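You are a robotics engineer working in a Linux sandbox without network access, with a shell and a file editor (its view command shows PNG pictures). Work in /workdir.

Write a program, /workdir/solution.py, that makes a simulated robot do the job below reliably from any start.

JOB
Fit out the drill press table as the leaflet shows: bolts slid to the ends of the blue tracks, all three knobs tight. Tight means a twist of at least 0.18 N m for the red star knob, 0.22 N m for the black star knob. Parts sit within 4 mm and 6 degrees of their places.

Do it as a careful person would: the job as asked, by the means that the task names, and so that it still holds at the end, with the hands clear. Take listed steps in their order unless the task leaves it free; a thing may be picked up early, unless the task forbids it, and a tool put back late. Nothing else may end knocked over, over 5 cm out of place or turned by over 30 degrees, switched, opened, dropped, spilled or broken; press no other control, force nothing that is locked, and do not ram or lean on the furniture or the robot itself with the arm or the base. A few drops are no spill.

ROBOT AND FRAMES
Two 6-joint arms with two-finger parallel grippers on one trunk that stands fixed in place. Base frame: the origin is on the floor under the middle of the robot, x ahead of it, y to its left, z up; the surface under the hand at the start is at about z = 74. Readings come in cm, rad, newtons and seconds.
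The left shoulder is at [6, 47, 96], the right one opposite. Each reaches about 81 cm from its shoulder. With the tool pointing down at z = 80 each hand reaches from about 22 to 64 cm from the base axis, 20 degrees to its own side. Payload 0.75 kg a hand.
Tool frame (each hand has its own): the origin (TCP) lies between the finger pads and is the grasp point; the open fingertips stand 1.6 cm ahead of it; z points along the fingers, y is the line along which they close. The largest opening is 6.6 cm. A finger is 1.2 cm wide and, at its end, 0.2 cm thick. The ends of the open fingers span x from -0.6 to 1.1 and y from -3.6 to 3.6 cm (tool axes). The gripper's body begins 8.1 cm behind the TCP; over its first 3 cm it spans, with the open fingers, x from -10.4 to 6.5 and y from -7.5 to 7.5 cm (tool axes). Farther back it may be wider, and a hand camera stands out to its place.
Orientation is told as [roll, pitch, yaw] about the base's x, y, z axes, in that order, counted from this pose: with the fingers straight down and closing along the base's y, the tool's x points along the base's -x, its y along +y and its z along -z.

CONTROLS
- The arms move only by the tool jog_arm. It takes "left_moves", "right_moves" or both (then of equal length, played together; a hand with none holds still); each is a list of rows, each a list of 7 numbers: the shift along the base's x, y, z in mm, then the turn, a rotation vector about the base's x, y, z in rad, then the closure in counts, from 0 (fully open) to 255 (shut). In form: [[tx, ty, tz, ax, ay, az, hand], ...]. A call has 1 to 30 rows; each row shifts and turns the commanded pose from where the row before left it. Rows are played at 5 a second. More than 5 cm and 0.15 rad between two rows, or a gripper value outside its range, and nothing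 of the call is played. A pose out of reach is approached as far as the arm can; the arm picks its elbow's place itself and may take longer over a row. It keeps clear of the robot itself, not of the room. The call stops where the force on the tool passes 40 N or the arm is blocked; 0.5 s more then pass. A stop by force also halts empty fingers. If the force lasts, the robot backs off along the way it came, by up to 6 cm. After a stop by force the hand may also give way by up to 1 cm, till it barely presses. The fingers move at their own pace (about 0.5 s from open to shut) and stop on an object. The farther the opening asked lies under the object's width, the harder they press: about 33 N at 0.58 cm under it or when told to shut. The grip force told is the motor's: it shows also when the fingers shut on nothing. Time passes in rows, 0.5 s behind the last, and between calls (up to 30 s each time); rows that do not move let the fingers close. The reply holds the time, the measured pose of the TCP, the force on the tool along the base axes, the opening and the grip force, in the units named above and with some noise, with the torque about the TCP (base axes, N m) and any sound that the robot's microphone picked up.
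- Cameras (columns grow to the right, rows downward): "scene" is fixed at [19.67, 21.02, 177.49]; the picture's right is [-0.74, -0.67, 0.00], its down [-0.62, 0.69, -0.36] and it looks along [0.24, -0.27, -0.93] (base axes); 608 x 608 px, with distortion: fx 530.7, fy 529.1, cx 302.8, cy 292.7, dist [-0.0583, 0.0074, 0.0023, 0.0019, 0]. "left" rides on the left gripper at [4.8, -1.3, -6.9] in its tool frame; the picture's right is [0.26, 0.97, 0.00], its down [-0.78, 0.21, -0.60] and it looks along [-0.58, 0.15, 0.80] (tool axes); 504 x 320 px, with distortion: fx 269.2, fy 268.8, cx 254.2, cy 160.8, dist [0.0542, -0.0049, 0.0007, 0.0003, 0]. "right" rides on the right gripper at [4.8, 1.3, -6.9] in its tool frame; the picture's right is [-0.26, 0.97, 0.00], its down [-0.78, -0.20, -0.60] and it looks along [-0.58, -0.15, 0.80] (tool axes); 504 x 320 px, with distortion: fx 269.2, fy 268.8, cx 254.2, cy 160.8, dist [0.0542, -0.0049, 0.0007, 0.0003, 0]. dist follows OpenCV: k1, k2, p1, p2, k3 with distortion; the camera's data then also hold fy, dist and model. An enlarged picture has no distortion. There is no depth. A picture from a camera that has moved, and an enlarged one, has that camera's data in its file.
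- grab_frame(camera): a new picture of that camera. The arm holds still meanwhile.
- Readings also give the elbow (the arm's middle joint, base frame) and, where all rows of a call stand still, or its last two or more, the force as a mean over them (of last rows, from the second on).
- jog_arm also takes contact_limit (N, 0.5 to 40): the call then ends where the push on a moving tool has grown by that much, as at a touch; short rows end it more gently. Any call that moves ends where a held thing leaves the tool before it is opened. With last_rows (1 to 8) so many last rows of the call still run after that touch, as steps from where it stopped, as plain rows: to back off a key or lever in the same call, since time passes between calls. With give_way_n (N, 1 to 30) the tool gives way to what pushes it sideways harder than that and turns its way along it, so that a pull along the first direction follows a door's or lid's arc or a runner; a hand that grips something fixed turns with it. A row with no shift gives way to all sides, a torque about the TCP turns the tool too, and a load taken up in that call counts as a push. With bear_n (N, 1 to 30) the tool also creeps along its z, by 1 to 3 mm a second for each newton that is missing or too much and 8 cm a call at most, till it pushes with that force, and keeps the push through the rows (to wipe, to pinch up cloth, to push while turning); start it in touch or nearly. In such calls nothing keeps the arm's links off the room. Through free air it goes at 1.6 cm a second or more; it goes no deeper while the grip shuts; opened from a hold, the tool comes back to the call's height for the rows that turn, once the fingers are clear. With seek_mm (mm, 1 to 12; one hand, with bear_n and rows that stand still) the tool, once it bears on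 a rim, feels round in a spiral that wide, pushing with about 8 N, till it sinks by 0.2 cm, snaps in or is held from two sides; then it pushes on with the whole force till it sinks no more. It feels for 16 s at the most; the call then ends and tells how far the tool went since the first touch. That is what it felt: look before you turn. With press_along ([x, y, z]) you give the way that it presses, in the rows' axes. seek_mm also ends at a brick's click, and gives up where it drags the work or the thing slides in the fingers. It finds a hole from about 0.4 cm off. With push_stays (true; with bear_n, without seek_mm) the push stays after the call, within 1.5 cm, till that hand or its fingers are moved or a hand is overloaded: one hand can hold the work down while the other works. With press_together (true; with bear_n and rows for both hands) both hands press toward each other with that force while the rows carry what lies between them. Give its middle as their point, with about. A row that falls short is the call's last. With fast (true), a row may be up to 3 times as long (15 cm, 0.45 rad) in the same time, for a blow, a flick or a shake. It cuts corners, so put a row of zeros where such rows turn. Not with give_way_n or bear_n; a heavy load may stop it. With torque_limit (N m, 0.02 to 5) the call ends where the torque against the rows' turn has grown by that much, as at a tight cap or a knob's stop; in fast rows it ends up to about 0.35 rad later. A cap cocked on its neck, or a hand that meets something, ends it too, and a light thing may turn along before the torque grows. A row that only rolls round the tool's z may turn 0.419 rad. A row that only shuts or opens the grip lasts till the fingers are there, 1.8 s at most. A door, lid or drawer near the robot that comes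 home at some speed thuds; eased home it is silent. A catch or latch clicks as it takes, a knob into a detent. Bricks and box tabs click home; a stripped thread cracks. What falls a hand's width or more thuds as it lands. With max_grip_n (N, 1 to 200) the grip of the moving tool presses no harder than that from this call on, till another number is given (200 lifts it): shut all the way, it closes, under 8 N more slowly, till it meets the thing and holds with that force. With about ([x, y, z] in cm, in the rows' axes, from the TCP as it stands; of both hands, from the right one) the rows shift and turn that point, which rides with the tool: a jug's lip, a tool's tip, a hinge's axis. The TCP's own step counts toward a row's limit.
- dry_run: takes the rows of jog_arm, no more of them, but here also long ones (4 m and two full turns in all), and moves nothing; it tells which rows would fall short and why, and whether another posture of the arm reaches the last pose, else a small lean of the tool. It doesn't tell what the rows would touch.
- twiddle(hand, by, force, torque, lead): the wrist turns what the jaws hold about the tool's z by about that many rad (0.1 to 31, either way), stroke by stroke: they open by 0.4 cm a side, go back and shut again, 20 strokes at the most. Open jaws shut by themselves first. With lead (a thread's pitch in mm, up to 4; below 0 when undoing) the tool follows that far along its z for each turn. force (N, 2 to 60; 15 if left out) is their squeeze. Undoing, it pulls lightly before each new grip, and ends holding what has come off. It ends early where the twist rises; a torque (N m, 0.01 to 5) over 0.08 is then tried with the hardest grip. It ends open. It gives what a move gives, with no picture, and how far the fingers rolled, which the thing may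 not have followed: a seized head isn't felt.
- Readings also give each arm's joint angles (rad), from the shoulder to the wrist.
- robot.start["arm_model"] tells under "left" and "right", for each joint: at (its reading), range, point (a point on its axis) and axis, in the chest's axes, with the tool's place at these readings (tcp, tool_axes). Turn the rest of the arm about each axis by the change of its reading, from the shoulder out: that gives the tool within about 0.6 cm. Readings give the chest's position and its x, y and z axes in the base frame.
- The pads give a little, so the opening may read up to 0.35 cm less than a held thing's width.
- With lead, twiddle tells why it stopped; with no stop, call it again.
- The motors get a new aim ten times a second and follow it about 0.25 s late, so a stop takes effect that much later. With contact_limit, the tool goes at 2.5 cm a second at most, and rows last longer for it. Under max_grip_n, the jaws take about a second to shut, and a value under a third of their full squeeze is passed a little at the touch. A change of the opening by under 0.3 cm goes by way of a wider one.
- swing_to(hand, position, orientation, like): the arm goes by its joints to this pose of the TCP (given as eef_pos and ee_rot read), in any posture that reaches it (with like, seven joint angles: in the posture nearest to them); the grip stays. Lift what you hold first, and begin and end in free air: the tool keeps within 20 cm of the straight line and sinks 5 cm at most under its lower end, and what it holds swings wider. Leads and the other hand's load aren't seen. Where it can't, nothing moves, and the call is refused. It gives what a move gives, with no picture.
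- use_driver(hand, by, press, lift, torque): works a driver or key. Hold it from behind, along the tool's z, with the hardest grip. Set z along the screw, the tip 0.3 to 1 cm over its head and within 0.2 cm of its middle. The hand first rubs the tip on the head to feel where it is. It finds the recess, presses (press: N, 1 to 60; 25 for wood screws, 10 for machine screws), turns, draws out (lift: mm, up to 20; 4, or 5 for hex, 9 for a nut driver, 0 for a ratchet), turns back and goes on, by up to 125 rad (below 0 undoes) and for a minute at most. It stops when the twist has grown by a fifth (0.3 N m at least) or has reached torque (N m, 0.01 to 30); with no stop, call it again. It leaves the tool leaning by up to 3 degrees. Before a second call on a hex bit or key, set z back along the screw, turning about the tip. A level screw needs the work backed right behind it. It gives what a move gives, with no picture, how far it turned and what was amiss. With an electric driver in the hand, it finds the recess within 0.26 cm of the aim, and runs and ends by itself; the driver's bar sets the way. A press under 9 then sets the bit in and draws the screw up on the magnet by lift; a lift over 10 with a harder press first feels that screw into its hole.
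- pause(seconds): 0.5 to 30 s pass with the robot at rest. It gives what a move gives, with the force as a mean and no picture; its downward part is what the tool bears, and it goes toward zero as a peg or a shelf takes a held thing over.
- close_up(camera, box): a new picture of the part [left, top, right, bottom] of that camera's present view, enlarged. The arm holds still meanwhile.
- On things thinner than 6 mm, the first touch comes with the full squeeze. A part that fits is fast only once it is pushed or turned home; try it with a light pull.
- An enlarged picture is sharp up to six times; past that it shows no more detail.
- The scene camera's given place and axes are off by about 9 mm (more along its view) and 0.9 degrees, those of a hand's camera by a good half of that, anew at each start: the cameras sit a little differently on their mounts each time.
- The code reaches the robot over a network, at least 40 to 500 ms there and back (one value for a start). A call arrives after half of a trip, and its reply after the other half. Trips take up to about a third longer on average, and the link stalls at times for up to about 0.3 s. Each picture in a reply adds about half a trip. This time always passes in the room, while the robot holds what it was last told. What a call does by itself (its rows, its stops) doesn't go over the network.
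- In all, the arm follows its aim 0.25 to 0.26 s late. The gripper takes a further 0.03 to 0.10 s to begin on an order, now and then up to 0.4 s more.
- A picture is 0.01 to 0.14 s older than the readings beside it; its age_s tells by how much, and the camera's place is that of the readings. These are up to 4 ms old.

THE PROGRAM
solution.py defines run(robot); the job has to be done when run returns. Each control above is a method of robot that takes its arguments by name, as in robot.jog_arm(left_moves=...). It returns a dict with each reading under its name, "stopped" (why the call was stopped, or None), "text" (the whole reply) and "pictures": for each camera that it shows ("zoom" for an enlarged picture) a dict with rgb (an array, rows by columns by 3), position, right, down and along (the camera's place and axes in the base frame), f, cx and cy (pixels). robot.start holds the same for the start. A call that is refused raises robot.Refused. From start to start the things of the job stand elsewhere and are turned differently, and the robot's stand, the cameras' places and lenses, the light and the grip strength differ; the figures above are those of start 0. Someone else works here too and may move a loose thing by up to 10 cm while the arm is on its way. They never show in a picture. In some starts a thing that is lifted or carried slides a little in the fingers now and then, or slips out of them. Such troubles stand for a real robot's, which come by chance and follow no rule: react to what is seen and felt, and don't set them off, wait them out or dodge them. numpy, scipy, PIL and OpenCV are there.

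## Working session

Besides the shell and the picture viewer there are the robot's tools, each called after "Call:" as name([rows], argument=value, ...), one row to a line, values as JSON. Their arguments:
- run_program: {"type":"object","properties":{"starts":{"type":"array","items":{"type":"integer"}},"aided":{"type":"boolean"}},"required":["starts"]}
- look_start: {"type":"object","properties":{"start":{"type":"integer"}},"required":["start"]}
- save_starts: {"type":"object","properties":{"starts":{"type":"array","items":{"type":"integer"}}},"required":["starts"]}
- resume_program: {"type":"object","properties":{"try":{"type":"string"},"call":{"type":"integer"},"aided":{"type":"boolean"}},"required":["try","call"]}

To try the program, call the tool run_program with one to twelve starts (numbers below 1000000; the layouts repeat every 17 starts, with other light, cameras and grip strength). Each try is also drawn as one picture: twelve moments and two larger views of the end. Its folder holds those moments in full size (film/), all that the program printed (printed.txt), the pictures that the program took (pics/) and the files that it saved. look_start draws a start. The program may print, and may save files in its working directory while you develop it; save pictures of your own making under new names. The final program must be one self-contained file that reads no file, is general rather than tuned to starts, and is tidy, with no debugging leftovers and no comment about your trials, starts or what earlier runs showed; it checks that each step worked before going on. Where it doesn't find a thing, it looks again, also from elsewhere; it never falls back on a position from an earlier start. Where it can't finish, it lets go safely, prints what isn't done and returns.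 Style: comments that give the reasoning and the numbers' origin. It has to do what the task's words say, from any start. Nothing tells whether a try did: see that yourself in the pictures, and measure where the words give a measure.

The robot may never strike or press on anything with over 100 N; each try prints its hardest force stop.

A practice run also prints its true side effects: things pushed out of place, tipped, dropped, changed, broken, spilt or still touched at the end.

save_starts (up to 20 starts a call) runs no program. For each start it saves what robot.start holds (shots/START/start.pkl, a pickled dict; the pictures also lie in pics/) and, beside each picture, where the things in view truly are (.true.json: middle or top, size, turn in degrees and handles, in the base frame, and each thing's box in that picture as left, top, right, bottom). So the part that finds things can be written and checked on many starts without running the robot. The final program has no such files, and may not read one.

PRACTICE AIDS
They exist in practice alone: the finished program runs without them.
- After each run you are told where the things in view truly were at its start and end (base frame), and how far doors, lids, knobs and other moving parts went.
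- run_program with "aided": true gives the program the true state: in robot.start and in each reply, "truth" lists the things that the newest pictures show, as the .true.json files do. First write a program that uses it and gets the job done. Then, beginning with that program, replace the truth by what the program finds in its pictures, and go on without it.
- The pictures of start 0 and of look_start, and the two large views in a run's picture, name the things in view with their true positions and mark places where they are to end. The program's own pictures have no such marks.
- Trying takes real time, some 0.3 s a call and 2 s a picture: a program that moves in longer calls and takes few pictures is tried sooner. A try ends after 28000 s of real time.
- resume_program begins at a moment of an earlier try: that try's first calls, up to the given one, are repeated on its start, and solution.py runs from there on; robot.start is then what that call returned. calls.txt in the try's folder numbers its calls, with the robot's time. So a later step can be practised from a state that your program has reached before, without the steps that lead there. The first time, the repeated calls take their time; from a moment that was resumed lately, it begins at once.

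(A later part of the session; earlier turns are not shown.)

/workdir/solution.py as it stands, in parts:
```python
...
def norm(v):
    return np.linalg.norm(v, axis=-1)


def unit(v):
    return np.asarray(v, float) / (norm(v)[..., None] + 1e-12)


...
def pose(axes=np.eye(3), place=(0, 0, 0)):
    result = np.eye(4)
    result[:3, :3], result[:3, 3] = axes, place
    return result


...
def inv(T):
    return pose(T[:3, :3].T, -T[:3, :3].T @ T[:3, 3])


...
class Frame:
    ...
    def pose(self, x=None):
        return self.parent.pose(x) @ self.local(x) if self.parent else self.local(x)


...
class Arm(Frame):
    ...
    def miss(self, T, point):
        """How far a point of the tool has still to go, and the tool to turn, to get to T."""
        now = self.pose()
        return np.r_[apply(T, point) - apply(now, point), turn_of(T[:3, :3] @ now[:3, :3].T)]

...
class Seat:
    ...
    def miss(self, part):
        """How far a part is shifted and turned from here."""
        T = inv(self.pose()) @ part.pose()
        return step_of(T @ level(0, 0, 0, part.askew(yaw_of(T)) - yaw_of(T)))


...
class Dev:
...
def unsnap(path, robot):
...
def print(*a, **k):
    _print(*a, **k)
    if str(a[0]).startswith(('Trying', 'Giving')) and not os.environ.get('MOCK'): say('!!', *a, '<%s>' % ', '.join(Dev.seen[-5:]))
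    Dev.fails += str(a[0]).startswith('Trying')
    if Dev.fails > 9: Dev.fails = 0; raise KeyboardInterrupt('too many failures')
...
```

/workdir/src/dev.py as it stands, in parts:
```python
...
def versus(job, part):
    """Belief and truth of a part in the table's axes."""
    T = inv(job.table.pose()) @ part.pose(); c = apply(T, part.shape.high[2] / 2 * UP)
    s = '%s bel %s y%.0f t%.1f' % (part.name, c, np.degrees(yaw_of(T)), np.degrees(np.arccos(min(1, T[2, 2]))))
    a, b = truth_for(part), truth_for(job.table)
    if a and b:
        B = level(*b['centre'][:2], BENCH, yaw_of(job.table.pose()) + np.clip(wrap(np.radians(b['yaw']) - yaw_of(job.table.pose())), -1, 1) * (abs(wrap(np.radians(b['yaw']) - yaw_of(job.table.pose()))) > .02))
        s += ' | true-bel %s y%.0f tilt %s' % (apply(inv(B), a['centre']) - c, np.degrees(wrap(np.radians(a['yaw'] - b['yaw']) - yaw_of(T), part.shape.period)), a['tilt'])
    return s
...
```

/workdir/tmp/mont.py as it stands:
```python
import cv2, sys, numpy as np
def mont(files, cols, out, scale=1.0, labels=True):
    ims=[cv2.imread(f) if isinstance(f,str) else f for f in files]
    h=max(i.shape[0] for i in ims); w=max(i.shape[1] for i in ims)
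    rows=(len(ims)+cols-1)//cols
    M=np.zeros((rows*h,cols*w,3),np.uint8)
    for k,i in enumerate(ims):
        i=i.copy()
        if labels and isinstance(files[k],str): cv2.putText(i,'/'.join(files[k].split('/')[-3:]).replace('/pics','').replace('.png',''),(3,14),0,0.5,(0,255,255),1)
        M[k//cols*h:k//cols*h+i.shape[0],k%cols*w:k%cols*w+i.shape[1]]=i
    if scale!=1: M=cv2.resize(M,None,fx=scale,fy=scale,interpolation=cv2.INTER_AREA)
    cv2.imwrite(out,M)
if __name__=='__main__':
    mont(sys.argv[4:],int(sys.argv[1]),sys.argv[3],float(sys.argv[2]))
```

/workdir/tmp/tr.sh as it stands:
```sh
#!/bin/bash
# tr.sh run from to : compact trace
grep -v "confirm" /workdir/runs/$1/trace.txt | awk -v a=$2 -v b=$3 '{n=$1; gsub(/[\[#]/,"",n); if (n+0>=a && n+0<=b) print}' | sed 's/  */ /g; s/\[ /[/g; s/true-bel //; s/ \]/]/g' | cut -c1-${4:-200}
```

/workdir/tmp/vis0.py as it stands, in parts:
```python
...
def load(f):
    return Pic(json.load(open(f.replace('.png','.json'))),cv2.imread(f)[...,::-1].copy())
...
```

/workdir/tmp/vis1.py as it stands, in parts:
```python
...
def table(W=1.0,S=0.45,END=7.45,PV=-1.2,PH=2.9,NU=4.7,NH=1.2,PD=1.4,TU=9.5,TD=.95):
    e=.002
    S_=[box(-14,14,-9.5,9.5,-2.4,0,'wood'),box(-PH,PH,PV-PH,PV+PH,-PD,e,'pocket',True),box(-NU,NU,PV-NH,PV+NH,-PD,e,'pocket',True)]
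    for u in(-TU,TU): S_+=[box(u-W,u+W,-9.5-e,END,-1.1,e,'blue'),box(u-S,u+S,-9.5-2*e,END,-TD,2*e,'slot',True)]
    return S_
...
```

```bash
cd /workdir; tmp/tr.sh 018_start66 60 175 210 | head -40; echo; tmp/tr.sh 018_start58 60 150 210 | head -30
```

```text
[60 t105] watch miss [0.07 -0.07 0.04] [-0. -0. -0.] hand [-0.13 -0. -0.07] F [5. 0. 11.] [0.14 0.16 -0.01] y0 tilt 2 <red k 0.86>
[66 t113] inspect False [-6.35 55.17 -4.73] red knob bel [18.26 -24.25 1.07] y17 t0.0 | [0.17 0.13 0.03] y1 tilt 0 <table -1.00, red k 0.94>
[66 t113] set_aside red knob bel [18.26 -24.25 1.07] y17 t0.0 | [0.17 0.13 0.03] y1 tilt 0 <>
[66 t113] route [-12. -10.5 0.] [] <>
[77 t135] grasp right table True gap 5.43 lean 0 miss [-0.13 0.13 0.06] <table 0.75 0.75, table 0.86, table 0.83>
[87 t154] pull tab 0.0/-0 har 0.1/0 fen 0.2/-0 ins 0.4/-0 sto 0.3/-1 bla 0.2/1 bla 0.3/-1 red 0.1/-1 leaf True off [7 -1 -6 -21 -7 62] [-21 3 6 66 -9 -65] <table 0.91>
[87 t154] route [0. 0. 0.] [] <>
[99 t177] grasp right bolt True gap 0.58 lean 0 miss [-0.06 0.03 0.33] <hardw 0.89, bolt 0.59 0.85, hardw 0.75 0.76, bolt 0.86, bolt 0.87>
[103 t185] watch miss [-0.19 -0.62 4.22] [-0. -0. 0.] hand [0.09 0.03 -0.36] F [1. 2. 6.] [0.07 0.08 -0.2] y-1 tilt 1 <bolt 0.89, table 0.80>
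[106 t191] watch miss [0.14 -0.03 1.28] [1. -0. -1.] hand [0.1 0.04 -0.39] F [-3. -6. 4.] [0.1 0.03 -0.15] y-0 tilt 0 <bolt 0.88, table 0.67 0.67>
[111 t198] watch miss [-0.07 1.12 0.2] [-13. -1. -0.] hand [-0.05 0.02 -0.44] F [-10. -16. 13.] [0.03 0.02 -0.11] y0 tilt 13 <bolt 0.53 0.64 0.98, table 0.77 0.78>
 #114 heard: thud, thud
[119 t208] !! Trying again: the bolt is not where it was. <table 0.84, table 0.76, bolt 0.46 0.58>
[119 t208] recover doubted ['bolt']
[129 t224] recognise bolt False <bolt 0.46 0.58, table 0.86, bolt 0.34 0.35, table 0.81, bolt 0.37 0.35>
[141 t249] recognise bolt False <red k 0.70, table 0.83, bolt 0.30 0.31, table 0.84, bolt 0.38 0.47>
[149 t263] recognise bolt False <table 0.51 0.54, bolt 0.22 0.21, table 0.87, bolt 0.24 0.14>
[165 t283] relocate bolt bel [29.62 -7.94 2.65] y147 t0.1 | [-5.31 8.91 0.55] y-17 tilt 0 <inser -1.00, stop -1.00, black -1.00, black -1.00, red k -1.00>
[169 t292] !! Trying again: the bolt is not where it was. <bolt 0.32 -1.00>
[169 t292] recover doubted ['bolt']

[63 t135] inspect False [10.77 42.28 -4.7] red knob bel [23.95 -12.32 1.08] y122 t0.1 | [-0.03 -0.17 0.02] y-0 tilt 0 <table -1.00, red k 0.91>
[63 t135] set_aside red knob bel [23.95 -12.32 1.08] y122 t0.1 | [-0.03 -0.17 0.02] y-0 tilt 0 <>
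[63 t135] route [-18. -1.5 0.] [] <>
[74 t160] grasp right table True gap 5.41 lean 18 miss [0.02 0.01 0.15] <table 0.81, table 0.74 0.75, table 0.76>
[84 t181] pull tab 0.3/-1 har 0.8/-1 fen 0.5/-1 ins 0.8/-1 sto 0.9/-1 bla 0.9/-1 bla 0.8/-2 red 0.3/-1 leaf True off [-14 0 -1 3 -42 -53] [-34 -6 13 64 29 -22] <table 0.91>
[84 t181] route [0. 0. 0.] [] <>
[93 t200] grasp right bolt True gap 0.59 lean 10 miss [-0.08 -0.04 0.14] <hardw 0.82, bolt 0.78, hardw 0.78 0.78, bolt 0.90, bolt 0.91>
[97 t210] watch miss [0.05 -0.47 4.03] [1. 0. 1.] hand [0.07 0. -0.15] F [2. 8. 6.] [0.15 -0.1 -0.1] y-2 tilt 0 <bolt 0.91, table 0.85>
[100 t217] watch miss [0.07 -0.11 1.32] [-0. -0. -0.] hand [0.07 0. -0.17] F [-1. -1. 5.] [0.14 -0.12 -0.09] y-1 tilt 1 <bolt 0.98, table 0.86>
[103 t224] watch miss [-0.16 1.04 -0.15] [-1. -0. -0.] hand [0.19 -0.01 0.03] F [-12. -31. 5.] [0.1 -0.13 0.17] y0 tilt 6 <bolt 0.59 0.84, table 0.75 0.77>
 #106 heard: thud, thud
[111 t236] !! Trying again: the bolt is not where it was. <table 0.93, table 0.88, bolt 0.43 0.45>
[111 t236] recover doubted ['bolt']
[124 t269] recognise bolt False <bolt 0.43 0.45, table 0.87, bolt 0.49 0.50, table 0.88, bolt 0.11 0.25>
[136 t299] recognise bolt False <red k 0.86, table 0.88, bolt 0.47 0.48, table 0.90, bolt 0.17 0.19>
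[144 t316] recognise bolt False <table 0.99, bolt 0.18 0.27, table 0.85, bolt 0.25 0.27>
```

```bash
cd /workdir && ls runs/018_start66/o01[01]* runs/018_start58/o0{09,10,11}* | tr '\n' ' '; python3 tmp/mont.py 3 1.0 tmp/m.png runs/018_start66/o0106* runs/018_start66/o0111* runs/018_start66/o0119* runs/018_start58/o0100* runs/018_start58/o0103* runs/018_start58/o0111*; cat tmp/lg.py
```

```text
runs/018_start58/o0090_1.jpg runs/018_start58/o0093_2.jpg runs/018_start58/o0097_3.jpg runs/018_start58/o0100_4.jpg runs/018_start58/o0103_5.jpg runs/018_start58/o0110_6.jpg runs/018_start58/o0111_7.jpg runs/018_start58/o0119_8.jpg runs/018_start66/o0103_3.jpg runs/018_start66/o0106_4.jpg runs/018_start66/o0111_5.jpg runs/018_start66/o0118_6.jpg runs/018_start66/o0119_7.jpg """lg.py run from to side names..: readings and truth per call"""
import pickle,sys,numpy as np
L=pickle.load(open('/workdir/runs/%s/log.pkl'%sys.argv[1],'rb')); s=sys.argv[4]
for i in range(int(sys.argv[2]),int(sys.argv[3])+1):
    n,k,d=L[i]
    if s+'_eef_pos' not in d: print(i,n); continue
    t=' '.join('%s%s y%.0f t%s'%(x['name'][:3],x['centre'],x['yaw'],x['tilt']) for x in d.get('truth',[]) if any(w in x['name'] for w in sys.argv[5:]))
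    print(i,n[:5],len(k.get(s+'_moves',[])),d[s+'_eef_pos'],np.round(d[s+'_force']).astype(int),d[s+'_finger_gap'],t,(d.get('stopped') or '')[:20])
```

View /workdir/tmp/m.png

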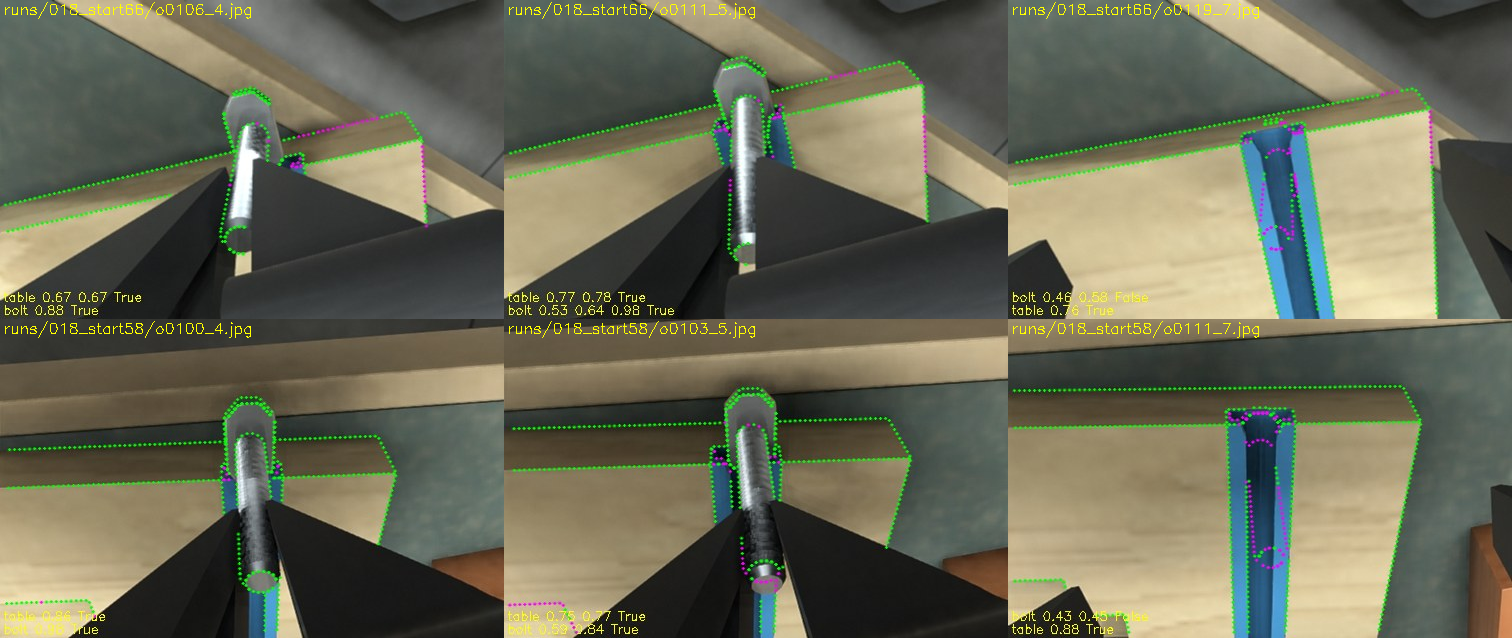

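```bash
cd /workdir && for r in runs/018_*; do echo "== $r"; grep -A1 -E "watch.*<bolt" $r/trace.txt | grep -E "watch.*<bolt|heard|inspect.*bolt" | sed 's/  */ /g; s/\[ /[/g; s/true-bel //; s/ \]/]/g; s/watch miss//; s/<.*//' | awk '{z=$5; gsub(/\]/,"",z); if ($3=="inspect" || z+0<2.5) print}' | cut -c1-120 | head -14; done 2>&1 | grep -v "inspect True" | head -130
```

```text
== runs/018_start53
[124 t225]  [0.06 -0.04 1.26] [-0. 0. 0.] hand [0.02 -0.01 -0.28] F [3. -2. 6.] [0.02 0.04 -0.03] y1 tilt 1 
[127 t229]  [-0.1 1.32 -0.06] [0. -0. -0.] hand [-0. -0.01 -0.29] F [14. -5. -4.] [0.03 -0.04 -0.01] y-1 tilt 2 
[135 t239] inspect False [-0.02 -14.22 0.01] bolt bel [9.47 -7.97 4.29] y-178 t0.3 | [-0.03 0.06 0.01] y-3 tilt 0 
[173 t306]  [0. -0.23 1.19] [-1. 0. 0.] hand [0.04 -0. -0.08] F [4. -4. 4.] [-0.08 -0.01 -0.07] y-2 tilt 0 
[176 t311]  [-0.13 1.72 -0.07] [1. 0. -0.] hand [0.01 -0. -0.08] F [12. -14. -4.] [-0.09 0.06 -0.] y-3 tilt 2 
[184 t320] inspect False [-0.02 -13.86 -0.08] bolt bel [-9.52 -7.6 4.2] y-176 t0.3 | [-0.05 0.17 0.1] y-7 tilt 0 
== runs/018_start55
[171 t310]  [-0.05 0.12 0.69] [0. -0. 0.] hand [-0.13 -0.02 -0.17] F [2. 4. 5.] [-0.03 0.17 0.11] y1 tilt 0 
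[173 t313]  [0.01 0.1 -0.04] [0. -0. -0.] hand [-0.14 -0.02 -0.16] F [3. 3. 6.] [-0.07 0.17 0.14] y0 tilt 0 
[180 t323] inspect False [-16.23 -7.44 0.82] bolt bel [-6.73 -1.2 5.1] y-179 t0.0 | [-0.04 0.08 0.] y-1 tilt 0 
[200 t370]  [-0.05 0.01 1.09] [-0. 0. -0.] hand [-0.04 -0. -0.06] F [2. -2. 5.] [-0.17 -0.1 0.03] y-1 tilt 0 
[203 t375]  [-0.04 1.75 -0.12] [0. -1. 0.] hand [-0.06 -0. -0.13] F [15. -11. -4.] [-0.13 0.01 0.04] y-3 tilt 2 
[211 t387] inspect False [-0.02 -13.8 0.01] bolt bel [9.5 -7.55 4.29] y178 t0.4 | [-0.13 -0.09 0.01] y-1 tilt 0 
[248 t463]  [-0.11 -0.25 1.27] [0. 0. 0.] hand [0.15 -0.02 0.14] F [18. 18. -5.] [-0.13 0.14 -0.14] y1 tilt 0 
[251 t468]  [0.09 1.61 -0.13] [-1. -1. -1.] hand [0.18 -0.01 0.22] F [6. 6. -4.] [-0.14 0.23 0.06] y2 tilt 1 
[259 t479] inspect False [0.1 -13.99 -0.01] bolt bel [-9.42 -7.72 4.27] y179 t0.6 | [-0.12 0.14 0.03] y2 tilt 0 
== runs/018_start56
[306 t566]  [-0.13 -0.11 1.01] [0. 0. 0.] hand [-0.11 0.01 -0.18] F [2. 4. 4.] [0.15 -0.14 -0.19] y-0 tilt 2 
[309 t571]  [-0.21 0.68 0.15] [-7. -3. 1.] hand [0.03 0.02 -0.2] F [-9. -20. 4.] [0.11 -0.08 -0.1] y-0 tilt 9 
[313 t581]  [-0.15 -0.17 1.14] [-1. -0. -0.] hand [0.03 0.02 -0.22] F [0. 4. 5.] [0.09 -0.03 -0.11] y0 tilt 3 
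[317 t587]  [-0.49 2.41 -1.26] [-2. -4. 2.] hand [-0.54 -0.17 1.47] F [-7. -16. 8.] [0.48 -1.19 1.29] y8 tilt 12 
 #320 heard: thud, thud
== runs/018_start58
[100 t217]  [0.07 -0.11 1.32] [-0. -0. -0.] hand [0.07 0. -0.17] F [-1. -1. 5.] [0.14 -0.12 -0.09] y-1 tilt 1 
[103 t224]  [-0.16 1.04 -0.15] [-1. -0. -0.] hand [0.19 -0.01 0.03] F [-12. -31. 5.] [0.1 -0.13 0.17] y0 tilt 6 
 #106 heard: thud, thud
== runs/018_start59
[101 t207]  [-0.07 0.03 0.85] [0. 0. 1.] hand [-0.05 -0. -0.04] F [3. 7. 5.] [-0.04 -0.04 0.05] y0 tilt 1 
[103 t210]  [-0.12 0.1 -0.03] [0. 0. -0.] hand [-0.05 -0. -0.03] F [5. 9. 6.] [-0.05 -0.1 0.03] y1 tilt 1 
[110 t220] inspect False [-2.77 -7.58 0.82] bolt bel [6.73 -1.34 5.1] y180 t0.0 | [0.01 -0.12 0.] y1 tilt 0 
[131 t267]  [-0.18 -0.06 1.23] [-0. 0. -0.] hand [0.03 -0.02 -0.05] F [4. -2. 6.] [-0.14 -0.14 -0.] y-1 tilt 0 
[134 t273]  [-0.1 1.27 -0.06] [-0. -0. 0.] hand [0.04 -0.02 -0.09] F [15. -10. -2.] [-0.07 -0.12 -0.02] y-1 tilt 1 
[142 t284] inspect False [-0.08 -14.17 0.03] bolt bel [9.45 -7.92 4.31] y-180 t0.6 | [-0.05 -0.09 -0.01] y-1 tilt 0 
[179 t360]  [0.05 -0.14 1.27] [-0. -0. 0.] hand [-0. 0. -0.13] F [21. 26. -6.] [-0.11 0.03 -0.05] y-1 tilt 1 
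[182 t365]  [0.02 1.62 -0.06] [-1. 0. -0.] hand [-0.01 0. -0.13] F [19. 22. -7.] [-0.13 0.06 -0.01] y-1 tilt 0 
[190 t376] inspect False [0.03 -14.09 -0.] bolt bel [-9.46 -7.8 4.28] y-177 t1.2 | [-0.02 0.21 0.02] y-4 tilt 0 
== runs/018_start60
[105 t213]  [0.15 0.1 0.6] [1. 0. -1.] hand [0.01 -0. 0.16] F [2. 2. 4.] [0.08 0. -0.] y-0 tilt 1 
[107 t216]  [0.09 0.06 0.12] [0. 0. -0.] hand [0.03 0. 0.14] F [4. 4. 6.] [0.04 -0.04 -0.02] y-1 tilt 1 
[114 t224] inspect False [-16.27 -12.89 0.82] bolt bel [-6.77 -6.65 5.1] y179 t0.0 | [0.09 -0.02 0.] y-0 tilt 0 
[135 t270]  [-0.03 -0.09 1.1] [0. -0. -1.] hand [-0.14 -0. -0.03] F [23. -19. -4.] [0.13 0.13 -0.07] y1 tilt 1 
[138 t275]  [0.02 1.68 -0.08] [-0. -0. -0.] hand [-0.12 -0. -0.04] F [20. -16. -3.] [0.14 0.12 0.] y0 tilt 1 
[146 t286] inspect False [-0.02 -14.04 0.02] bolt bel [9.47 -7.78 4.3] y-180 t0.5 | [0.02 0.15 0.] y-0 tilt 0 
[182 t359]  [0.36 -0.24 1.59] [-0. -0. 0.] hand [0.07 -0. -0.06] F [17. 18. -3.] [0.12 -0.1 0.03] y3 tilt 1 
[185 t364]  [0.13 1.79 0.04] [1. 1. 0.] hand [0.04 0. -0.12] F [4. 4. -5.] [0.13 -0.08 -0.12] y3 tilt 3 
[193 t375] inspect False [0.01 -14.05 -0.] bolt bel [-9.48 -7.8 4.28] y-179 t0.3 | [0.14 -0.12 0.02] y2 tilt 0 
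== runs/018_start61
[149 t271]  [0.1 -0.15 1.17] [-0. 1. 0.] hand [0.05 0.01 -0.07] F [3. -1. 6.] [0.14 0.01 -0.05] y2 tilt 0 
[152 t276]  [-0.07 1.5 -0.14] [-0. 0. 1.] hand [0.05 0.01 -0.07] F [16. -6. -5.] [0.11 0.05 0.06] y1 tilt 0 
[160 t286] inspect False [-0.12 -14.08 0.] bolt bel [9.41 -7.82 4.28] y-178 t0.7 | [0.15 0.01 0.02] y-1 tilt 0 
[214 t378]  [-0.13 0.01 0.95] [0. -0. -1.] hand [-0.06 -0.01 -0.13] F [21. 24. -5.] [-0.04 0.02 -0.02] y-0 tilt 0 
[217 t383]  [-0.01 1.67 -0.13] [-1. -0. -1.] hand [-0.05 -0.01 -0.13] F [19. 22. -3.] [-0.02 0.08 0.05] y-0 tilt 1 
[225 t392] inspect False [0.01 -13.9 -0.01] bolt bel [-9.51 -7.64 4.27] y179 t0.6 | [-0.07 0.04 0.03] y1 tilt 0 
== runs/018_start62
[82 t165]  [-0.14 -0.11 1.34] [-0. 0. 0.] hand [-0.09 0.01 -0.14] F [18. 23. -5.] [0.08 -0.18 -0.12] y1 tilt 0 
[85 t170]  [-0.06 1.47 -0.04] [-0. 0. 0.] hand [-0.08 0.02 -0.16] F [16. 21. -4.] [0.14 -0.13 -0.04] y1 tilt 0 
[93 t179] inspect False [-0.12 -14.18 0.] bolt bel [-9.6 -7.93 4.28] y-179 t0.5 | [0.12 -0.13 0.02] y-0 tilt 0 
[129 t244]  [-0.2 0. 1.17] [-0. -0. 0.] hand [-0.03 -0.02 -0.02] F [9. 20. -5.] [0.17 0.03 0.06] y-0 tilt 0 
[132 t249]  [-0.09 1.56 -0.13] [-1. -0. 0.] hand [-0.04 -0.02 -0.02] F [8. 17. -5.] [0.1 0.1 0.05] y-0 tilt 1 
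[140 t259] inspect False [0. -14.07 0.03] bolt bel [9.5 -7.84 4.31] y-176 t0.2 | [0.09 0.04 -0.01] y-4 tilt 0 
== runs/018_start64
[154 t287]  [-0.07 -0.13 1.27] [-0. -0. -1.] hand [-0.03 -0.02 -0.14] F [23. 20. -6.] [-0.12 -0.12 -0.04] y-0 tilt 0 
[157 t291]  [0.12 1.57 -0.12] [-1. 0. -0.] hand [-0.04 -0.02 -0.14] F [20. 18. -5.] [-0.14 -0.07 0.05] y0 tilt 1 
[165 t301] inspect False [0.13 -13.91 -0.01] bolt bel [9.61 -7.67 4.27] y179 t0.4 | [-0.14 -0.17 0.03] y1 tilt 0 
[198 t358]  [-0.06 -0.07 1.13] [-0. -0. -0.] hand [0.02 -0.02 -0.07] F [5. 2. 4.] [-0.15 0.14 -0.] y1 tilt 0 
[201 t363]  [0.1 1.62 -0.14] [0. 0. -0.] hand [0.01 -0.02 -0.06] F [16. 8. -5.] [0.03 0.03 0.07] y1 tilt 1 
[209 t373] inspect False [0.05 -13.95 -0.04] bolt bel [-9.46 -7.7 4.24] y180 t0.4 | [-0.19 0.14 0.06] y2 tilt 0 
== runs/018_start65
[131 t266]  [-0.1 0.2 1.33] [0. 0. 0.] hand [-0.06 0. -0.17] F [19. 24. -4.] [-0.04 -0.01 -0.] y1 tilt 1 
[134 t271]  [-0.09 1.76 -0.08] [-0. 1. -0.] hand [-0.05 0. -0.18] F [15. 22. -7.] [-0.02 0. 0.] y1 tilt 0 
[142 t282] inspect False [-0.14 -13.93 -0.03] bolt bel [-9.62 -7.69 4.25] y-178 t0.4 | [0.1 0.07 0.05] y-1 tilt 0 
[176 t347]  [0.04 0.04 1.23] [-0. 0. -1.] hand [-0.08 -0.02 -0.07] F [12. 28. -5.] [0.03 0.05 -0.] y1 tilt 0 
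[179 t352]  [0.06 1.84 -0.08] [-0. 0. -0.] hand [-0.08 -0.02 -0.08] F [10. 25. -5.] [0.06 0.04 0.01] y1 tilt 0 
[187 t363] inspect False [0.04 -13.85 0.01] bolt bel [9.55 -7.6 4.29] y179 t0.3 | [0. 0.01 0.01] y2 tilt 0 
== runs/018_start66
[106 t191]  [0.14 -0.03 1.28] [1. -0. -1.] hand [0.1 0.04 -0.39] F [-3. -6. 4.] [0.1 0.03 -0.15] y-0 tilt 0 
[111 t198]  [-0.07 1.12 0.2] [-13. -1. -0.] hand [-0.05 0.02 -0.44] F [-10. -16. 13.] [0.03 0.02 -0.11] y0 tilt 13 
 #114 heard: thud, thud
== runs/018_start67
[107 t204]  [-0.08 -0.29 1.07] [0. 0. 0.] hand [0.12 -0.02 -0.08] F [15. 23. -5.] [-0.02 0.01 -0.04] y1 tilt 0 
[110 t209]  [0.05 1.58 -0.1] [-0. 0. 0.] hand [0.11 -0.01 -0.06] F [11. 21. -4.] [-0.08 0.04 0.03] y1 tilt 1 
[118 t219] inspect False [-0.11 -13.88 0.01] bolt bel [9.43 -7.69 4.29] y-177 t1.3 | [-0.01 -0.05 0.01] y-3 tilt 0 
[151 t277]  [0.06 -0.04 1.18] [-0. -0. 1.] hand [-0.02 -0.01 -0.1] F [22. 23. -6.] [0.03 0.03 -0.05] y0 tilt 0 
[154 t282]  [-0.07 1.75 -0.1] [-0. 0. 0.] hand [-0.01 -0.01 -0.1] F [19. 21. -5.] [0.06 0.06 0.02] y-0 tilt 0 
[162 t292] inspect False [-0.07 -13.94 0.01] bolt bel [-9.54 -7.68 4.29] y-178 t0.6 | [0.12 0.02 0.01] y-2 tilt 0 
```

```bash
cd /workdir && python3 tmp/lg.py 018_start66 104 114 right bolt | cut -c1-150; python3 tmp/lg.py 018_start58 98 106 right bolt | cut -c1-150;  tmp/tr.sh 018_start56 0 330 190 | grep -v "watch.*red\|set_aside" | tail -48
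```

```text
104 jog_a 10 [25.65, -12.68, 81.76] [ -5 -12   4] 0.58 tra[25.4, -13.1, 79.5] y-48 t0 tra[57.0, -29.8, 77.2] y-99 t0 
105 jog_a 10 [25.62, -12.89, 81.72] [-3 -6  4] 0.58 tra[25.3, -13.3, 79.5] y-48 t0 tra[57.0, -29.8, 77.2] y-99 t0 
106 close_up
107 jog_a 10 [26.16, -12.0, 80.52] [ -7 -14  12] 0.58 tra[25.9, -12.4, 78.3] y-47 t0 tra[57.0, -29.8, 77.2] y-99 t0 
108 jog_a 3 [26.23, -11.94, 80.53] [-10 -15  13] 0.58 tra[25.9, -12.4, 78.3] y-47 t1 tra[57.0, -29.8, 77.2] y-99 t0 
109 jog_a 2 [26.27, -11.91, 80.53] [ -7 -11  18] 0.58 tra[26.0, -12.3, 78.3] y-47 t1 tra[57.0, -29.8, 77.2] y-99 t0 
110 jog_a 4 [26.93, -11.3, 80.47] [-10 -16  13] 0.58 tra[26.4, -11.9, 78.4] y-47 t13 tra[57.0, -29.8, 77.2] y-99 t0 
111 close_up
112 jog_a 4 [27.67, -10.17, 80.41] [-14 -18  14] 0.58 tra[27.1, -10.9, 78.4] y-49 t16 tra[57.0, -29.8, 77.2] y-99 t0 
113 jog_a 2 [27.59, -10.29, 80.41] [ 0 -1 -2] 0.58 tra[27.0, -10.9, 78.4] y-50 t14 tra[57.0, -29.8, 77.2] y-99 t0 
114 jog_a 4 [27.6, -10.27, 80.42] [-1 -3 -2] 2.42 tra[41.7, -7.1, 1.0] y147 t101 tra[57.0, -29.8, 77.2] y-99 t0 
98 jog_a 9 [24.41, 9.27, 81.9] [2 9 5] 0.59 tra[24.9, 7.9, 79.3] y-93 t1 tra[55.5, -26.2, 77.2] y-72 t0 
99 jog_a 11 [24.41, 9.39, 82.2] [-1 -1  5] 0.59 tra[24.9, 8.0, 79.6] y-93 t1 tra[55.5, -26.2, 77.2] y-72 t0 
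100 close_up
101 jog_a 10 [25.28, 9.56, 80.86] [ 0 10  9] 0.59 tra[25.8, 8.2, 78.3] y-93 t1 tra[55.5, -26.2, 77.2] y-72 t0 
102 jog_a 5 [25.72, 9.54, 80.9] [-12 -31   5] 0.59 tra[26.1, 8.2, 78.4] y-92 t5 tra[55.5, -26.2, 77.2] y-72 t0 
103 close_up
104 jog_a 4 [27.35, 9.68, 80.95] [-13 -30   3] 0.59 tra[27.4, 8.3, 78.5] y-90 t17 tra[55.5, -26.2, 77.2] y-72 t0 
105 jog_a 2 [27.34, 9.7, 80.95] [ 3 10 -2] 0.59 tra[27.3, 8.3, 78.5] y-90 t17 tra[55.5, -26.2, 77.2] y-72 t0 
106 jog_a 4 [27.33, 9.71, 80.97] [ 2  6 -2] 2.41 tra[16.9, 12.7, 5.1] y52 t93 tra[55.5, -26.2, 77.2] y-72 t0 
[10 t22] calibrate True [0.22 0.44 0.73] <finge 0.98, finge 1.00>
[15 t29] calibrate True [0.64 0.5 0.51] <finge 0.93, finge 1.00>
[44 t86] survey tab 0.4/-0 har 0.5/-0 fen 0.3/-0 ins 0.4/-1 sto 0.4/-0 bla 0.5/-0 bla 0.5/-0 red 0.3/-1 leaf True off [-3 1 -2 -5 -21 -15] [-5 2 1 -23 15 17] <inser -1.00, stop -1.00, black 
[44 t86] route [-19.5 1.5 0.] ['red knob'] <>
[53 t105] grasp right red knob True gap 2.64 lean 0 miss [0. -0.02 0.12] <red k 1.00, red k 0.79, red k 0.61>
[68 t132] inspect False [-0.31 -39.64 -4.77] red knob bel [18.52 -15.56 1.15] y155 t0.1 | [0.15 0.18 -0.05] y0 tilt 0 <table -1.00, red k 0.85>
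[68 t132] route [-19.5 1.5 0.] ['red knob'] <>
[79 t153] grasp right red knob True gap 2.62 lean 0 miss [0.05 0.06 0.1] <red k 1.00, red k 0.91, red k 0.83>
[94 t180] inspect False [0.19 -39.79 -4.77] red knob bel [18.71 -15.06 1.16] y94 t0.2 | [0.12 0.31 -0.06] y1 tilt 0 <table 0.94, red k 0.94>
[94 t180] route [-19.5 1.5 0.] ['red knob'] <>
[104 t197] grasp right red knob True gap 2.62 lean 0 miss [-0.1 -0.05 -0.01] <red k 1.00, red k 0.92, red k 0.81>
[118 t220] inspect False [-0.27 -39.74 -4.77] red knob bel [18.63 -15.52 1.16] y155 t0.2 | [0.13 0.26 -0.06] y-0 tilt 0 <table 1.00, red k 0.81>
[118 t220] route [-19.5 1.5 0.] ['red knob'] <>
[129 t240] grasp right red knob True gap 2.63 lean 0 miss [0.04 0.03 0.11] <red k 1.00, red k 0.93, red k 0.81>
[144 t268] inspect False [0.02 -39.72 -4.77] red knob bel [18.63 -15.24 1.17] y95 t0.2 | [0.11 0.27 -0.07] y-0 tilt 0 <table 0.98, red k 0.91>
[144 t268] route [-19.5 1.5 0.] ['red knob'] <>
[154 t286] grasp right red knob True gap 2.63 lean 0 miss [-0.15 -0.04 0.] <red k 1.00, red k 0.92, red k 0.83>
[169 t313] inspect False [-0.22 -39.72 -4.77] red knob bel [18.62 -15.48 1.17] y156 t0.2 | [0.05 0.31 -0.07] y-0 tilt 0 <table 1.00, red k 0.87>
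[169 t313] route [-19.5 1.5 0.] ['red knob'] <>
[179 t331] grasp right red knob True gap 2.63 lean 0 miss [0.06 0.08 0.16] <red k 1.00, red k 0.92, red k 0.80>
[194 t359] inspect False [0.06 -39.63 -4.76] red knob bel [18.55 -15.2 1.19] y95 t0.2 | [0.08 0.33 -0.09] y0 tilt 0 <table 0.98, red k 0.90>
[194 t359] route [-19.5 1.5 0.] ['red knob'] <>
[204 t377] grasp right red knob True gap 2.64 lean 0 miss [-0.03 -0.04 0.2] <red k 1.00, red k 0.96, red k 0.79>
[218 t401] inspect False [-0.16 -39.61 -4.76] red knob bel [18.51 -15.42 1.19] y155 t0.2 | [0.04 0.35 -0.09] y-0 tilt 0 <table 1.00, red k 0.84>
[218 t401] route [-19.5 1.5 0.] ['red knob'] <>
[228 t420] grasp right red knob True gap 2.61 lean 0 miss [-0.05 -0.15 0.14] <red k 1.00, red k 0.92, red k 0.87>
[243 t444] inspect False [-0.02 -39.48 -4.76] red knob bel [18.39 -15.28 1.19] y155 t0.2 | [0.06 0.3 -0.09] y0 tilt 0 <table 1.00, red k 0.85>
[243 t444] !! Trying again: the table does not get to its place. <>
[243 t444] recover doubted []
[245 t448] route [-19.5 0. 0.] ['red knob'] <>
[255 t466] grasp right red knob True gap 2.64 lean 1 miss [-0. -0.03 0.18] <red k 1.00, red k 0.92, red k 0.82>
[269 t490] inspect False [0.4 -41.66 -4.76] red knob bel [20.6 -14.99 1.2] y125 t0.2 | [0.03 0.39 -0.1] y-0 tilt 0 <table 1.00, red k 0.85>
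[269 t490] route [-19.5 0. 0.] [] <>
[279 t510] grasp right table True gap 5.41 lean 10 miss [0. -0.1 0.32] <table 0.84, table 0.76 0.77, table 0.71>
[289 t529] pull tab 0.5/-1 har 0.8/-0 fen 0.4/-0 ins 0.5/-1 sto 0.5/-0 bla 0.9/-1 bla 0.9/-0 red 0.5/-0 leaf True off [-7 1 -2 -5 -20 -15] [-7 4 9 -18 8 17] <table 0.90>
[289 t529] route [0. 0. 0.] [] <>
[299 t550] grasp right bolt True gap 0.62 lean 10 miss [0.15 0.07 0.1] <hardw 0.80, bolt 0.80, hardw 0.80, bolt 0.96, bolt 0.88>
[303 t559] watch miss [0.15 -0.67 3.99] [-0. -1. -0.] hand [-0.14 -0. -0.11] F [1. 4. 6.] [0.17 -0.18 -0.16] y-1 tilt 1 <bolt 0.95, table 0.97>
[306 t566] watch miss [-0.13 -0.11 1.01] [0. 0. 0.] hand [-0.11 0.01 -0.18] F [2. 4. 4.] [0.15 -0.14 -0.19] y-0 tilt 2 <bolt 0.90, table 0.83>
[309 t571] watch miss [-0.21 0.68 0.15] [-7. -3. 1.] hand [0.03 0.02 -0.2] F [-9. -20. 4.] [0.11 -0.08 -0.1] y-0 tilt 9 <bolt 0.47 0.57 0.89, table 0.89>
[313 t581] watch miss [-0.15 -0.17 1.14] [-1. -0. -0.] hand [0.03 0.02 -0.22] F [0. 4. 5.] [0.09 -0.03 -0.11] y0 tilt 3 <bolt 0.91, table 0.89>
[317 t587] watch miss [-0.49 2.41 -1.26] [-2. -4. 2.] hand [-0.54 -0.17 1.47] F [-7. -16. 8.] [0.48 -1.19 1.29] y8 tilt 12 <bolt 0.47 0.45 0.58 0.93, table 0.70 0.70>
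 #320 heard: thud, thud
[325 t600] !! Trying again: the bolt is not where it was. <table 0.89, table 0.79, bolt 0.39 0.31>
[325 t600] recover doubted ['bolt']
```

```bash
cd /workdir && cat > tmp/t7.py <<'E'
import sys,os,glob,pickle; os.environ['NOSNAP']='1'; sys.path[:0]=['/workdir','/workdir/tmp']
import solution as S, numpy as np
for run in sorted(glob.glob('/workdir/runs/01[78]_*')):
    L=pickle.load(open(run+'/log.pkl','rb'))
    for f in sorted(glob.glob(run+'/s*_watch.pkl'))[:40]:
        job,name,a,k=S.unsnap(f,None); arm,seat=a[:2]; b=arm.held
        if b.name=='insert' and seat is b.seat: break
        if b.name!='bolt' or seat is not b.entrance or seat.miss(b)[2]>0.6: continue
        n=S.Dev.n; T=S.inv(job.table.pose())@arm.pose()
        out=S.unit((arm.pose()[:3,3]-arm.chain.shoulder)*(1,1,0))@job.table.pose()[:3,1]
        tr=lambda i:min([t for t in L[i][2]['truth'] if 'bolt' in t['name']],key=lambda t:S.norm(t['centre']-b.pose()[:3,3]))
        j=n
        while L[j-1][0]=='jog_arm': j-=1
        print(run[-2:],n,arm.side[0],'closing vs track %2.0f'%np.degrees(np.arccos(abs(T[1,1]))),'lean %2.0f'%np.degrees(np.arccos(-T[2,2])),'outward %5.2f'%out,'pred',seat.miss(b)[:3],'Fz',[round(L[i][2][arm.side+'_force'][2]) for i in (j-2,*range(j,n+1))],'z',[tr(i)['centre'][2] for i in range(j,n+1)],'read',[L[i][2][arm.side+'_eef_pos'][2] for i in (*range(j,n+1),n+2)],'tilt',tr(n)['tilt'],tr(n+2)['tilt'] if 'truth' in L[n+2][2] else '')
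E
timeout 500 python3 tmp/t7.py | sed 's/  */ /g'; python3 tmp/lg.py 018_start56 304 320 right bolt "press table"| cut -c1-170 | sed 's/tra\[46.7[^t]*t0//'; python3 tmp/lg.py 018_start58 99 104 right bolt "press table"| cut -c1-170
```

```text
29 103 r closing vs track 74 lean 10 outward -0.90 pred [ 0.06 1.58 -0.09] Fz [-4, -3, -4] z [78.3, 78.3] read [80.83, 80.82, 80.82] tilt 1 1
29 147 r closing vs track 45 lean 25 outward -0.75 pred [-0.02 1.53 -0.08] Fz [-4, -6, -4] z [78.3, 78.3] read [80.61, 80.62, 80.63] tilt 1 1
34 108 r closing vs track 44 lean 31 outward -0.68 pred [ 0.04 1.77 -0.06] Fz [-6, -6, -4] z [78.3, 78.3] read [80.96, 80.97, 80.94] tilt 0 1
34 162 r closing vs track 89 lean 0 outward -0.84 pred [ 0.08 1.31 -0.01] Fz [-4, -3, -5] z [78.3, 78.3] read [80.56, 80.57, 80.55] tilt 0 0
35 80 r closing vs track 73 lean 25 outward -0.96 pred [-0.08 1.71 -0.17] Fz [-5, -5, 8, -4] z [78.5, 78.3, 78.3] read [80.79, 80.57, 80.56, 80.58] tilt 0 0
35 160 l closing vs track 30 lean 18 outward 0.55 pred [-0.15 1.66 -0.12] Fz [3, 3, 2] z [78.3, 78.3] read [81.02, 80.99, 81.02] tilt 0 2
37 132 l closing vs track 44 lean 0 outward 0.94 pred [0.06 1.99 0.02] Fz [3, 16, 11] z [78.3, 78.3] read [80.43, 80.45, 80.43] tilt 3 3
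37 179 r closing vs track 44 lean 10 outward 0.02 pred [-0.1 1.5 -0.14] Fz [4, 10, 3] z [78.3, 78.3] read [80.83, 80.83, 80.84] tilt 1 1
40 213 l closing vs track 31 lean 1 outward 0.72 pred [-0.35 1.82 -0.04] Fz [4, 9, 8] z [78.3, 78.3] read [80.69, 80.71, 80.67] tilt 4 5
40 290 l closing vs track 29 lean 2 outward 0.92 pred [-0.25 1.84 -0.18] Fz [4, 12, 8] z [78.3, 78.3] read [80.58, 80.55, 80.44] tilt 3 5
53 126 l closing vs track 74 lean 19 outward -0.75 pred [-0.14 1.2 -0.05] Fz [6, 10, -4] z [78.2, 78.3] read [80.62, 80.65, 80.68] tilt 2 2
53 175 l closing vs track 59 lean 25 outward -0.54 pred [-0.16 1.67 -0.07] Fz [4, 8, -4] z [78.2, 78.3] read [80.78, 80.81, 80.85] tilt 2 2
55 202 l closing vs track 30 lean 11 outward -0.64 pred [-0.13 1.65 -0.15] Fz [5, 8, -4] z [78.2, 78.3] read [80.62, 80.6, 80.62] tilt 2 2
55 250 r closing vs track 44 lean 19 outward -0.79 pred [0.07 1.68 0.03] Fz [-5, -4, -4] z [78.3, 78.3] read [80.69, 80.7, 80.71] tilt 1 1
56 308 r closing vs track 60 lean 12 outward 0.28 pred [-0.57 1.33 0.17] Fz [4, 10, 4] z [78.3, 78.4] read [80.9, 81.02, 81.23] tilt 9 2
56 316 r closing vs track 60 lean 20 outward 0.29 pred [-0.42 1.52 0.14] Fz [5, 8, 8, 8] z [78.3, 78.3, 78.4] read [80.94, 80.92, 81.01, 80.93] tilt 12 23
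58 102 r closing vs track 75 lean 9 outward 0.30 pred [-0.24 1.17 0.08] Fz [5, 9, 5] z [78.3, 78.4] read [80.86, 80.9, 80.95] tilt 5 17
59 133 l closing vs track 14 lean 0 outward -0.32 pred [-0.09 1.29 -0.06] Fz [6, 10, -2] z [78.3, 78.3] read [80.75, 80.77, 80.78] tilt 1 1
59 181 r closing vs track 89 lean 36 outward -0.97 pred [ 0. 1.65 -0.05] Fz [-6, -6, -7] z [78.3, 78.3] read [80.33, 80.36, 80.37] tilt 0 1
60 137 l closing vs track 89 lean 17 outward -0.99 pred [ 0.02 1.64 -0.08] Fz [-4, -5, -3] z [78.3, 78.3] read [80.68, 80.7, 80.71] tilt 1 1
60 184 r closing vs track 43 lean 1 outward -0.18 pred [ 0.21 1.72 -0.06] Fz [-3, 11, -5] z [78.2, 78.3] read [80.63, 80.69, 80.72] tilt 3 3
61 151 l closing vs track 16 lean 31 outward -0.92 pred [-0.06 1.49 -0.12] Fz [6, 8, -5] z [78.3, 78.3] read [80.74, 80.76, 80.77] tilt 0 0
61 216 r closing vs track 30 lean 18 outward -0.48 pred [ 0.03 1.7 -0.06] Fz [-5, -4, -3] z [78.3, 78.3] read [80.7, 80.69, 80.69] tilt 1 1
62 84 r closing vs track 45 lean 25 outward -0.58 pred [0. 1.48 0.01] Fz [-5, -4, -4] z [78.3, 78.3] read [80.93, 80.94, 80.92] tilt 0 0
62 131 r closing vs track 76 lean 1 outward -0.75 pred [-0.03 1.56 -0.11] Fz [-5, -3, -5] z [78.3, 78.3] read [80.75, 80.74, 80.76] tilt 1 1
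64 156 r closing vs track 29 lean 25 outward -0.56 pred [ 0.06 1.61 -0.13] Fz [-6, -4, -5] z [78.3, 78.3] read [80.53, 80.51, 80.53] tilt 1 1
64 200 r closing vs track 43 lean 10 outward -0.72 pred [ 0.1 1.64 -0.12] Fz [4, 7, -5] z [78.3, 78.3] read [80.67, 80.66, 80.66] tilt 1 0
65 133 r closing vs track 44 lean 31 outward -0.75 pred [-0.11 1.73 -0.08] Fz [-4, -6, -7] z [78.3, 78.3] read [80.81, 80.81, 80.83] tilt 0 0
65 178 r closing vs track 75 lean 0 outward -0.91 pred [ 0.04 1.76 -0.11] Fz [-5, -5, -5] z [78.3, 78.3] read [80.17, 80.18, 80.19] tilt 0 1
66 110 r closing vs track 88 lean 1 outward 0.96 pred [-0.22 2.02 0.03] Fz [4, 12, 13, 18, 13] z [78.3, 78.3, 78.3, 78.4] read [80.52, 80.53, 80.53, 80.47, 80.41] tilt 13 16
67 109 r closing vs track 75 lean 10 outward -0.95 pred [ 0.03 1.66 -0.08] Fz [-5, -4, -4] z [78.3, 78.3] read [80.78, 80.78, 80.78] tilt 1 1
67 153 r closing vs track 58 lean 25 outward -0.81 pred [-0.06 1.77 -0.11] Fz [-6, -6, -5] z [78.3, 78.3] read [81.04, 81.05, 81.05] tilt 0 0
304 jog_a 8 [24.78, 6.25, 81.93] [-1 -5  3] 0.62 dri[35.6, -4.3, 75.2] y-94 t0 tra[25.2, 5.7, 79.3] y-95 t2  
305 jog_a 11 [24.82, 6.61, 81.9] [2 4 4] 0.62 dri[35.6, -4.3, 75.2] y-94 t0 tra[25.2, 6.1, 79.2] y-94 t2  
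306 close_up
307 jog_a 10 [25.59, 6.75, 80.9] [-1  3 10] 0.62 dri[35.6, -4.3, 75.2] y-94 t0 tra[26.0, 6.2, 78.3] y-95 t1  
308 jog_a 5 [26.3, 6.9, 81.02] [ -9 -20   4] 0.62 dri[35.6, -4.3, 75.2] y-94 t0 tra[26.4, 6.3, 78.4] y-93 t9  
309 close_up
310 jog_a 6 [24.44, 6.95, 81.23] [ 6 23 -6] 0.62 dri[35.6, -4.3, 75.2] y-94 t0 tra[24.9, 6.5, 78.6] y-94 t2  
311 jog_a 11 [24.89, 6.75, 82.17] [0 4 5] 0.62 dri[35.6, -4.3, 75.2] y-94 t0 tra[25.3, 6.3, 79.5] y-94 t2  
312 jog_a 11 [24.87, 6.67, 82.03] [0 4 5] 0.62 dri[35.6, -4.3, 75.2] y-94 t0 tra[25.3, 6.2, 79.4] y-94 t3  
313 close_up
314 jog_a 10 [25.7, 6.59, 80.94] [0 4 8] 0.62 dri[35.6, -4.3, 75.2] y-94 t0 tra[26.2, 6.1, 78.3] y-94 t2  
315 jog_a 3 [25.78, 6.67, 80.92] [-3 -7  8] 0.62 dri[35.6, -4.3, 75.2] y-94 t0 tra[26.2, 6.2, 78.3] y-94 t3  
316 jog_a 4 [26.52, 6.73, 81.01] [ -7 -16   8] 0.6 dri[35.6, -4.3, 75.2] y-95 t0 tra[26.7, 6.2, 78.4] y-86 t12  
317 close_up
318 jog_a 4 [27.54, 6.98, 80.93] [-10 -20   6] 0.65 dri[35.6, -4.3, 75.2] y-95 t0 tra[27.5, 6.3, 78.5] y-78 t23  
319 jog_a 2 [27.53, 7.0, 80.95] [-2 -9 -3] 0.65 dri[35.6, -4.3, 75.2] y-95 t0 tra[27.5, 6.4, 78.5] y-78 t24  
320 jog_a 4 [27.55, 7.09, 81.0] [3 7 0] 2.43 dri[35.6, -4.3, 75.2] y-95 t0 tra[11.0, 4.5, 14.8] y-72 t99  
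99 jog_a 11 [24.41, 9.39, 82.2] [-1 -1  5] 0.59 dri[35.6, -1.9, 75.2] y-92 t0 tra[24.9, 8.0, 79.6] y-93 t1 tra[55.5, -26.2, 77.2] y-72 t0 
100 close_up
101 jog_a 10 [25.28, 9.56, 80.86] [ 0 10  9] 0.59 dri[35.6, -1.9, 75.2] y-92 t0 tra[25.8, 8.2, 78.3] y-93 t1 tra[55.5, -26.2, 77.2] y-72 t0 
102 jog_a 5 [25.72, 9.54, 80.9] [-12 -31   5] 0.59 dri[35.6, -1.9, 75.2] y-92 t0 tra[26.1, 8.2, 78.4] y-92 t5 tra[55.5, -26.2, 77.2] y-72 t0 
103 close_up
104 jog_a 4 [27.35, 9.68, 80.95] [-13 -30   3] 0.59 dri[36.1, -1.9, 75.2] y-93 t0 tra[27.4, 8.3, 78.5] y-90 t17 tra[55.5, -26.2, 77.2] y-72 t0 
```

```bash
cd /workdir && grep -n "heard\|!!" runs/018_start{53,55,59,61,62,64,65}/trace.txt | cut -c6-150 | grep -v "not to be seen"
```

```text
018_start53/trace.txt:67:[278 t491] !! Trying again: the washer is not to be made out in the hand. <washe 0.21 0.48 0.51 0.37>
018_start53/trace.txt:73:[296 t529] !! Trying again: the washer does not sit in its place. <>
018_start53/trace.txt:89:[370 t654] !! Trying again: the black knob is not where it was. <black 0.93, black -1.00 -1.00>
018_start53/trace.txt:124:[532 t1030] !! Trying again: the black knob is not where it was. <>
018_start55/trace.txt:19:[36 t62] !! Trying again: the fence is not where it was. <stop  -1.00, black -1.00, black -1.00, red k -1.00, fence 0.57
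018_start55/trace.txt:48:[84 t135] !! Trying again: the fence is not where it was. <stop  -1.00, black -1.00, black -1.00, red k -1.00, fence 0.5
018_start55/trace.txt:99:[287 t535] !! Trying again: the insert is not where it was. <inser 1.00, inser -1.00 -1.00>
018_start55/trace.txt:114:[353 t654] !! Trying again: the fence is not where it was. <table 0.91, table 0.95, fence 0.33 0.50>
018_start55/trace.txt:166:   #569 heard: thud
018_start55/trace.txt:167:[572 t1144] !! Trying again: the black knob is not where it was. <table 0.99, fence 0.88, bolt -1.00, black 0.02 0.04>
018_start59/trace.txt:75:[318 t623] !! Trying again: the washer does not sit in its place. <>
018_start61/trace.txt:23:[70 t125] !! Trying again: the red knob is not where it was. <red k 0.87, red k -1.00 -1.00>
018_start61/trace.txt:86:[379 t652] !! Trying again: the washer does not sit in its place. <>
018_start62/trace.txt:78:[361 t700] !! Trying again: the fence has slid back. <>
018_start64/trace.txt:68:[290 t525] !! Trying again: the fence is not where it was. <fence 0.01 0.04>
018_start64/trace.txt:143:[647 t1314] !! Trying again: the red knob is not where it was. <table 0.83, fence 0.73 0.73, red k -1.00 -1.00>
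018_start65/trace.txt:51:[215 t422] !! Trying again: the insert is not where it was. <inser 0.96, inser 0.03 0.04>
018_start65/trace.txt:65:[273 t536] !! Trying again: the arm is blocked on its way. <>
```

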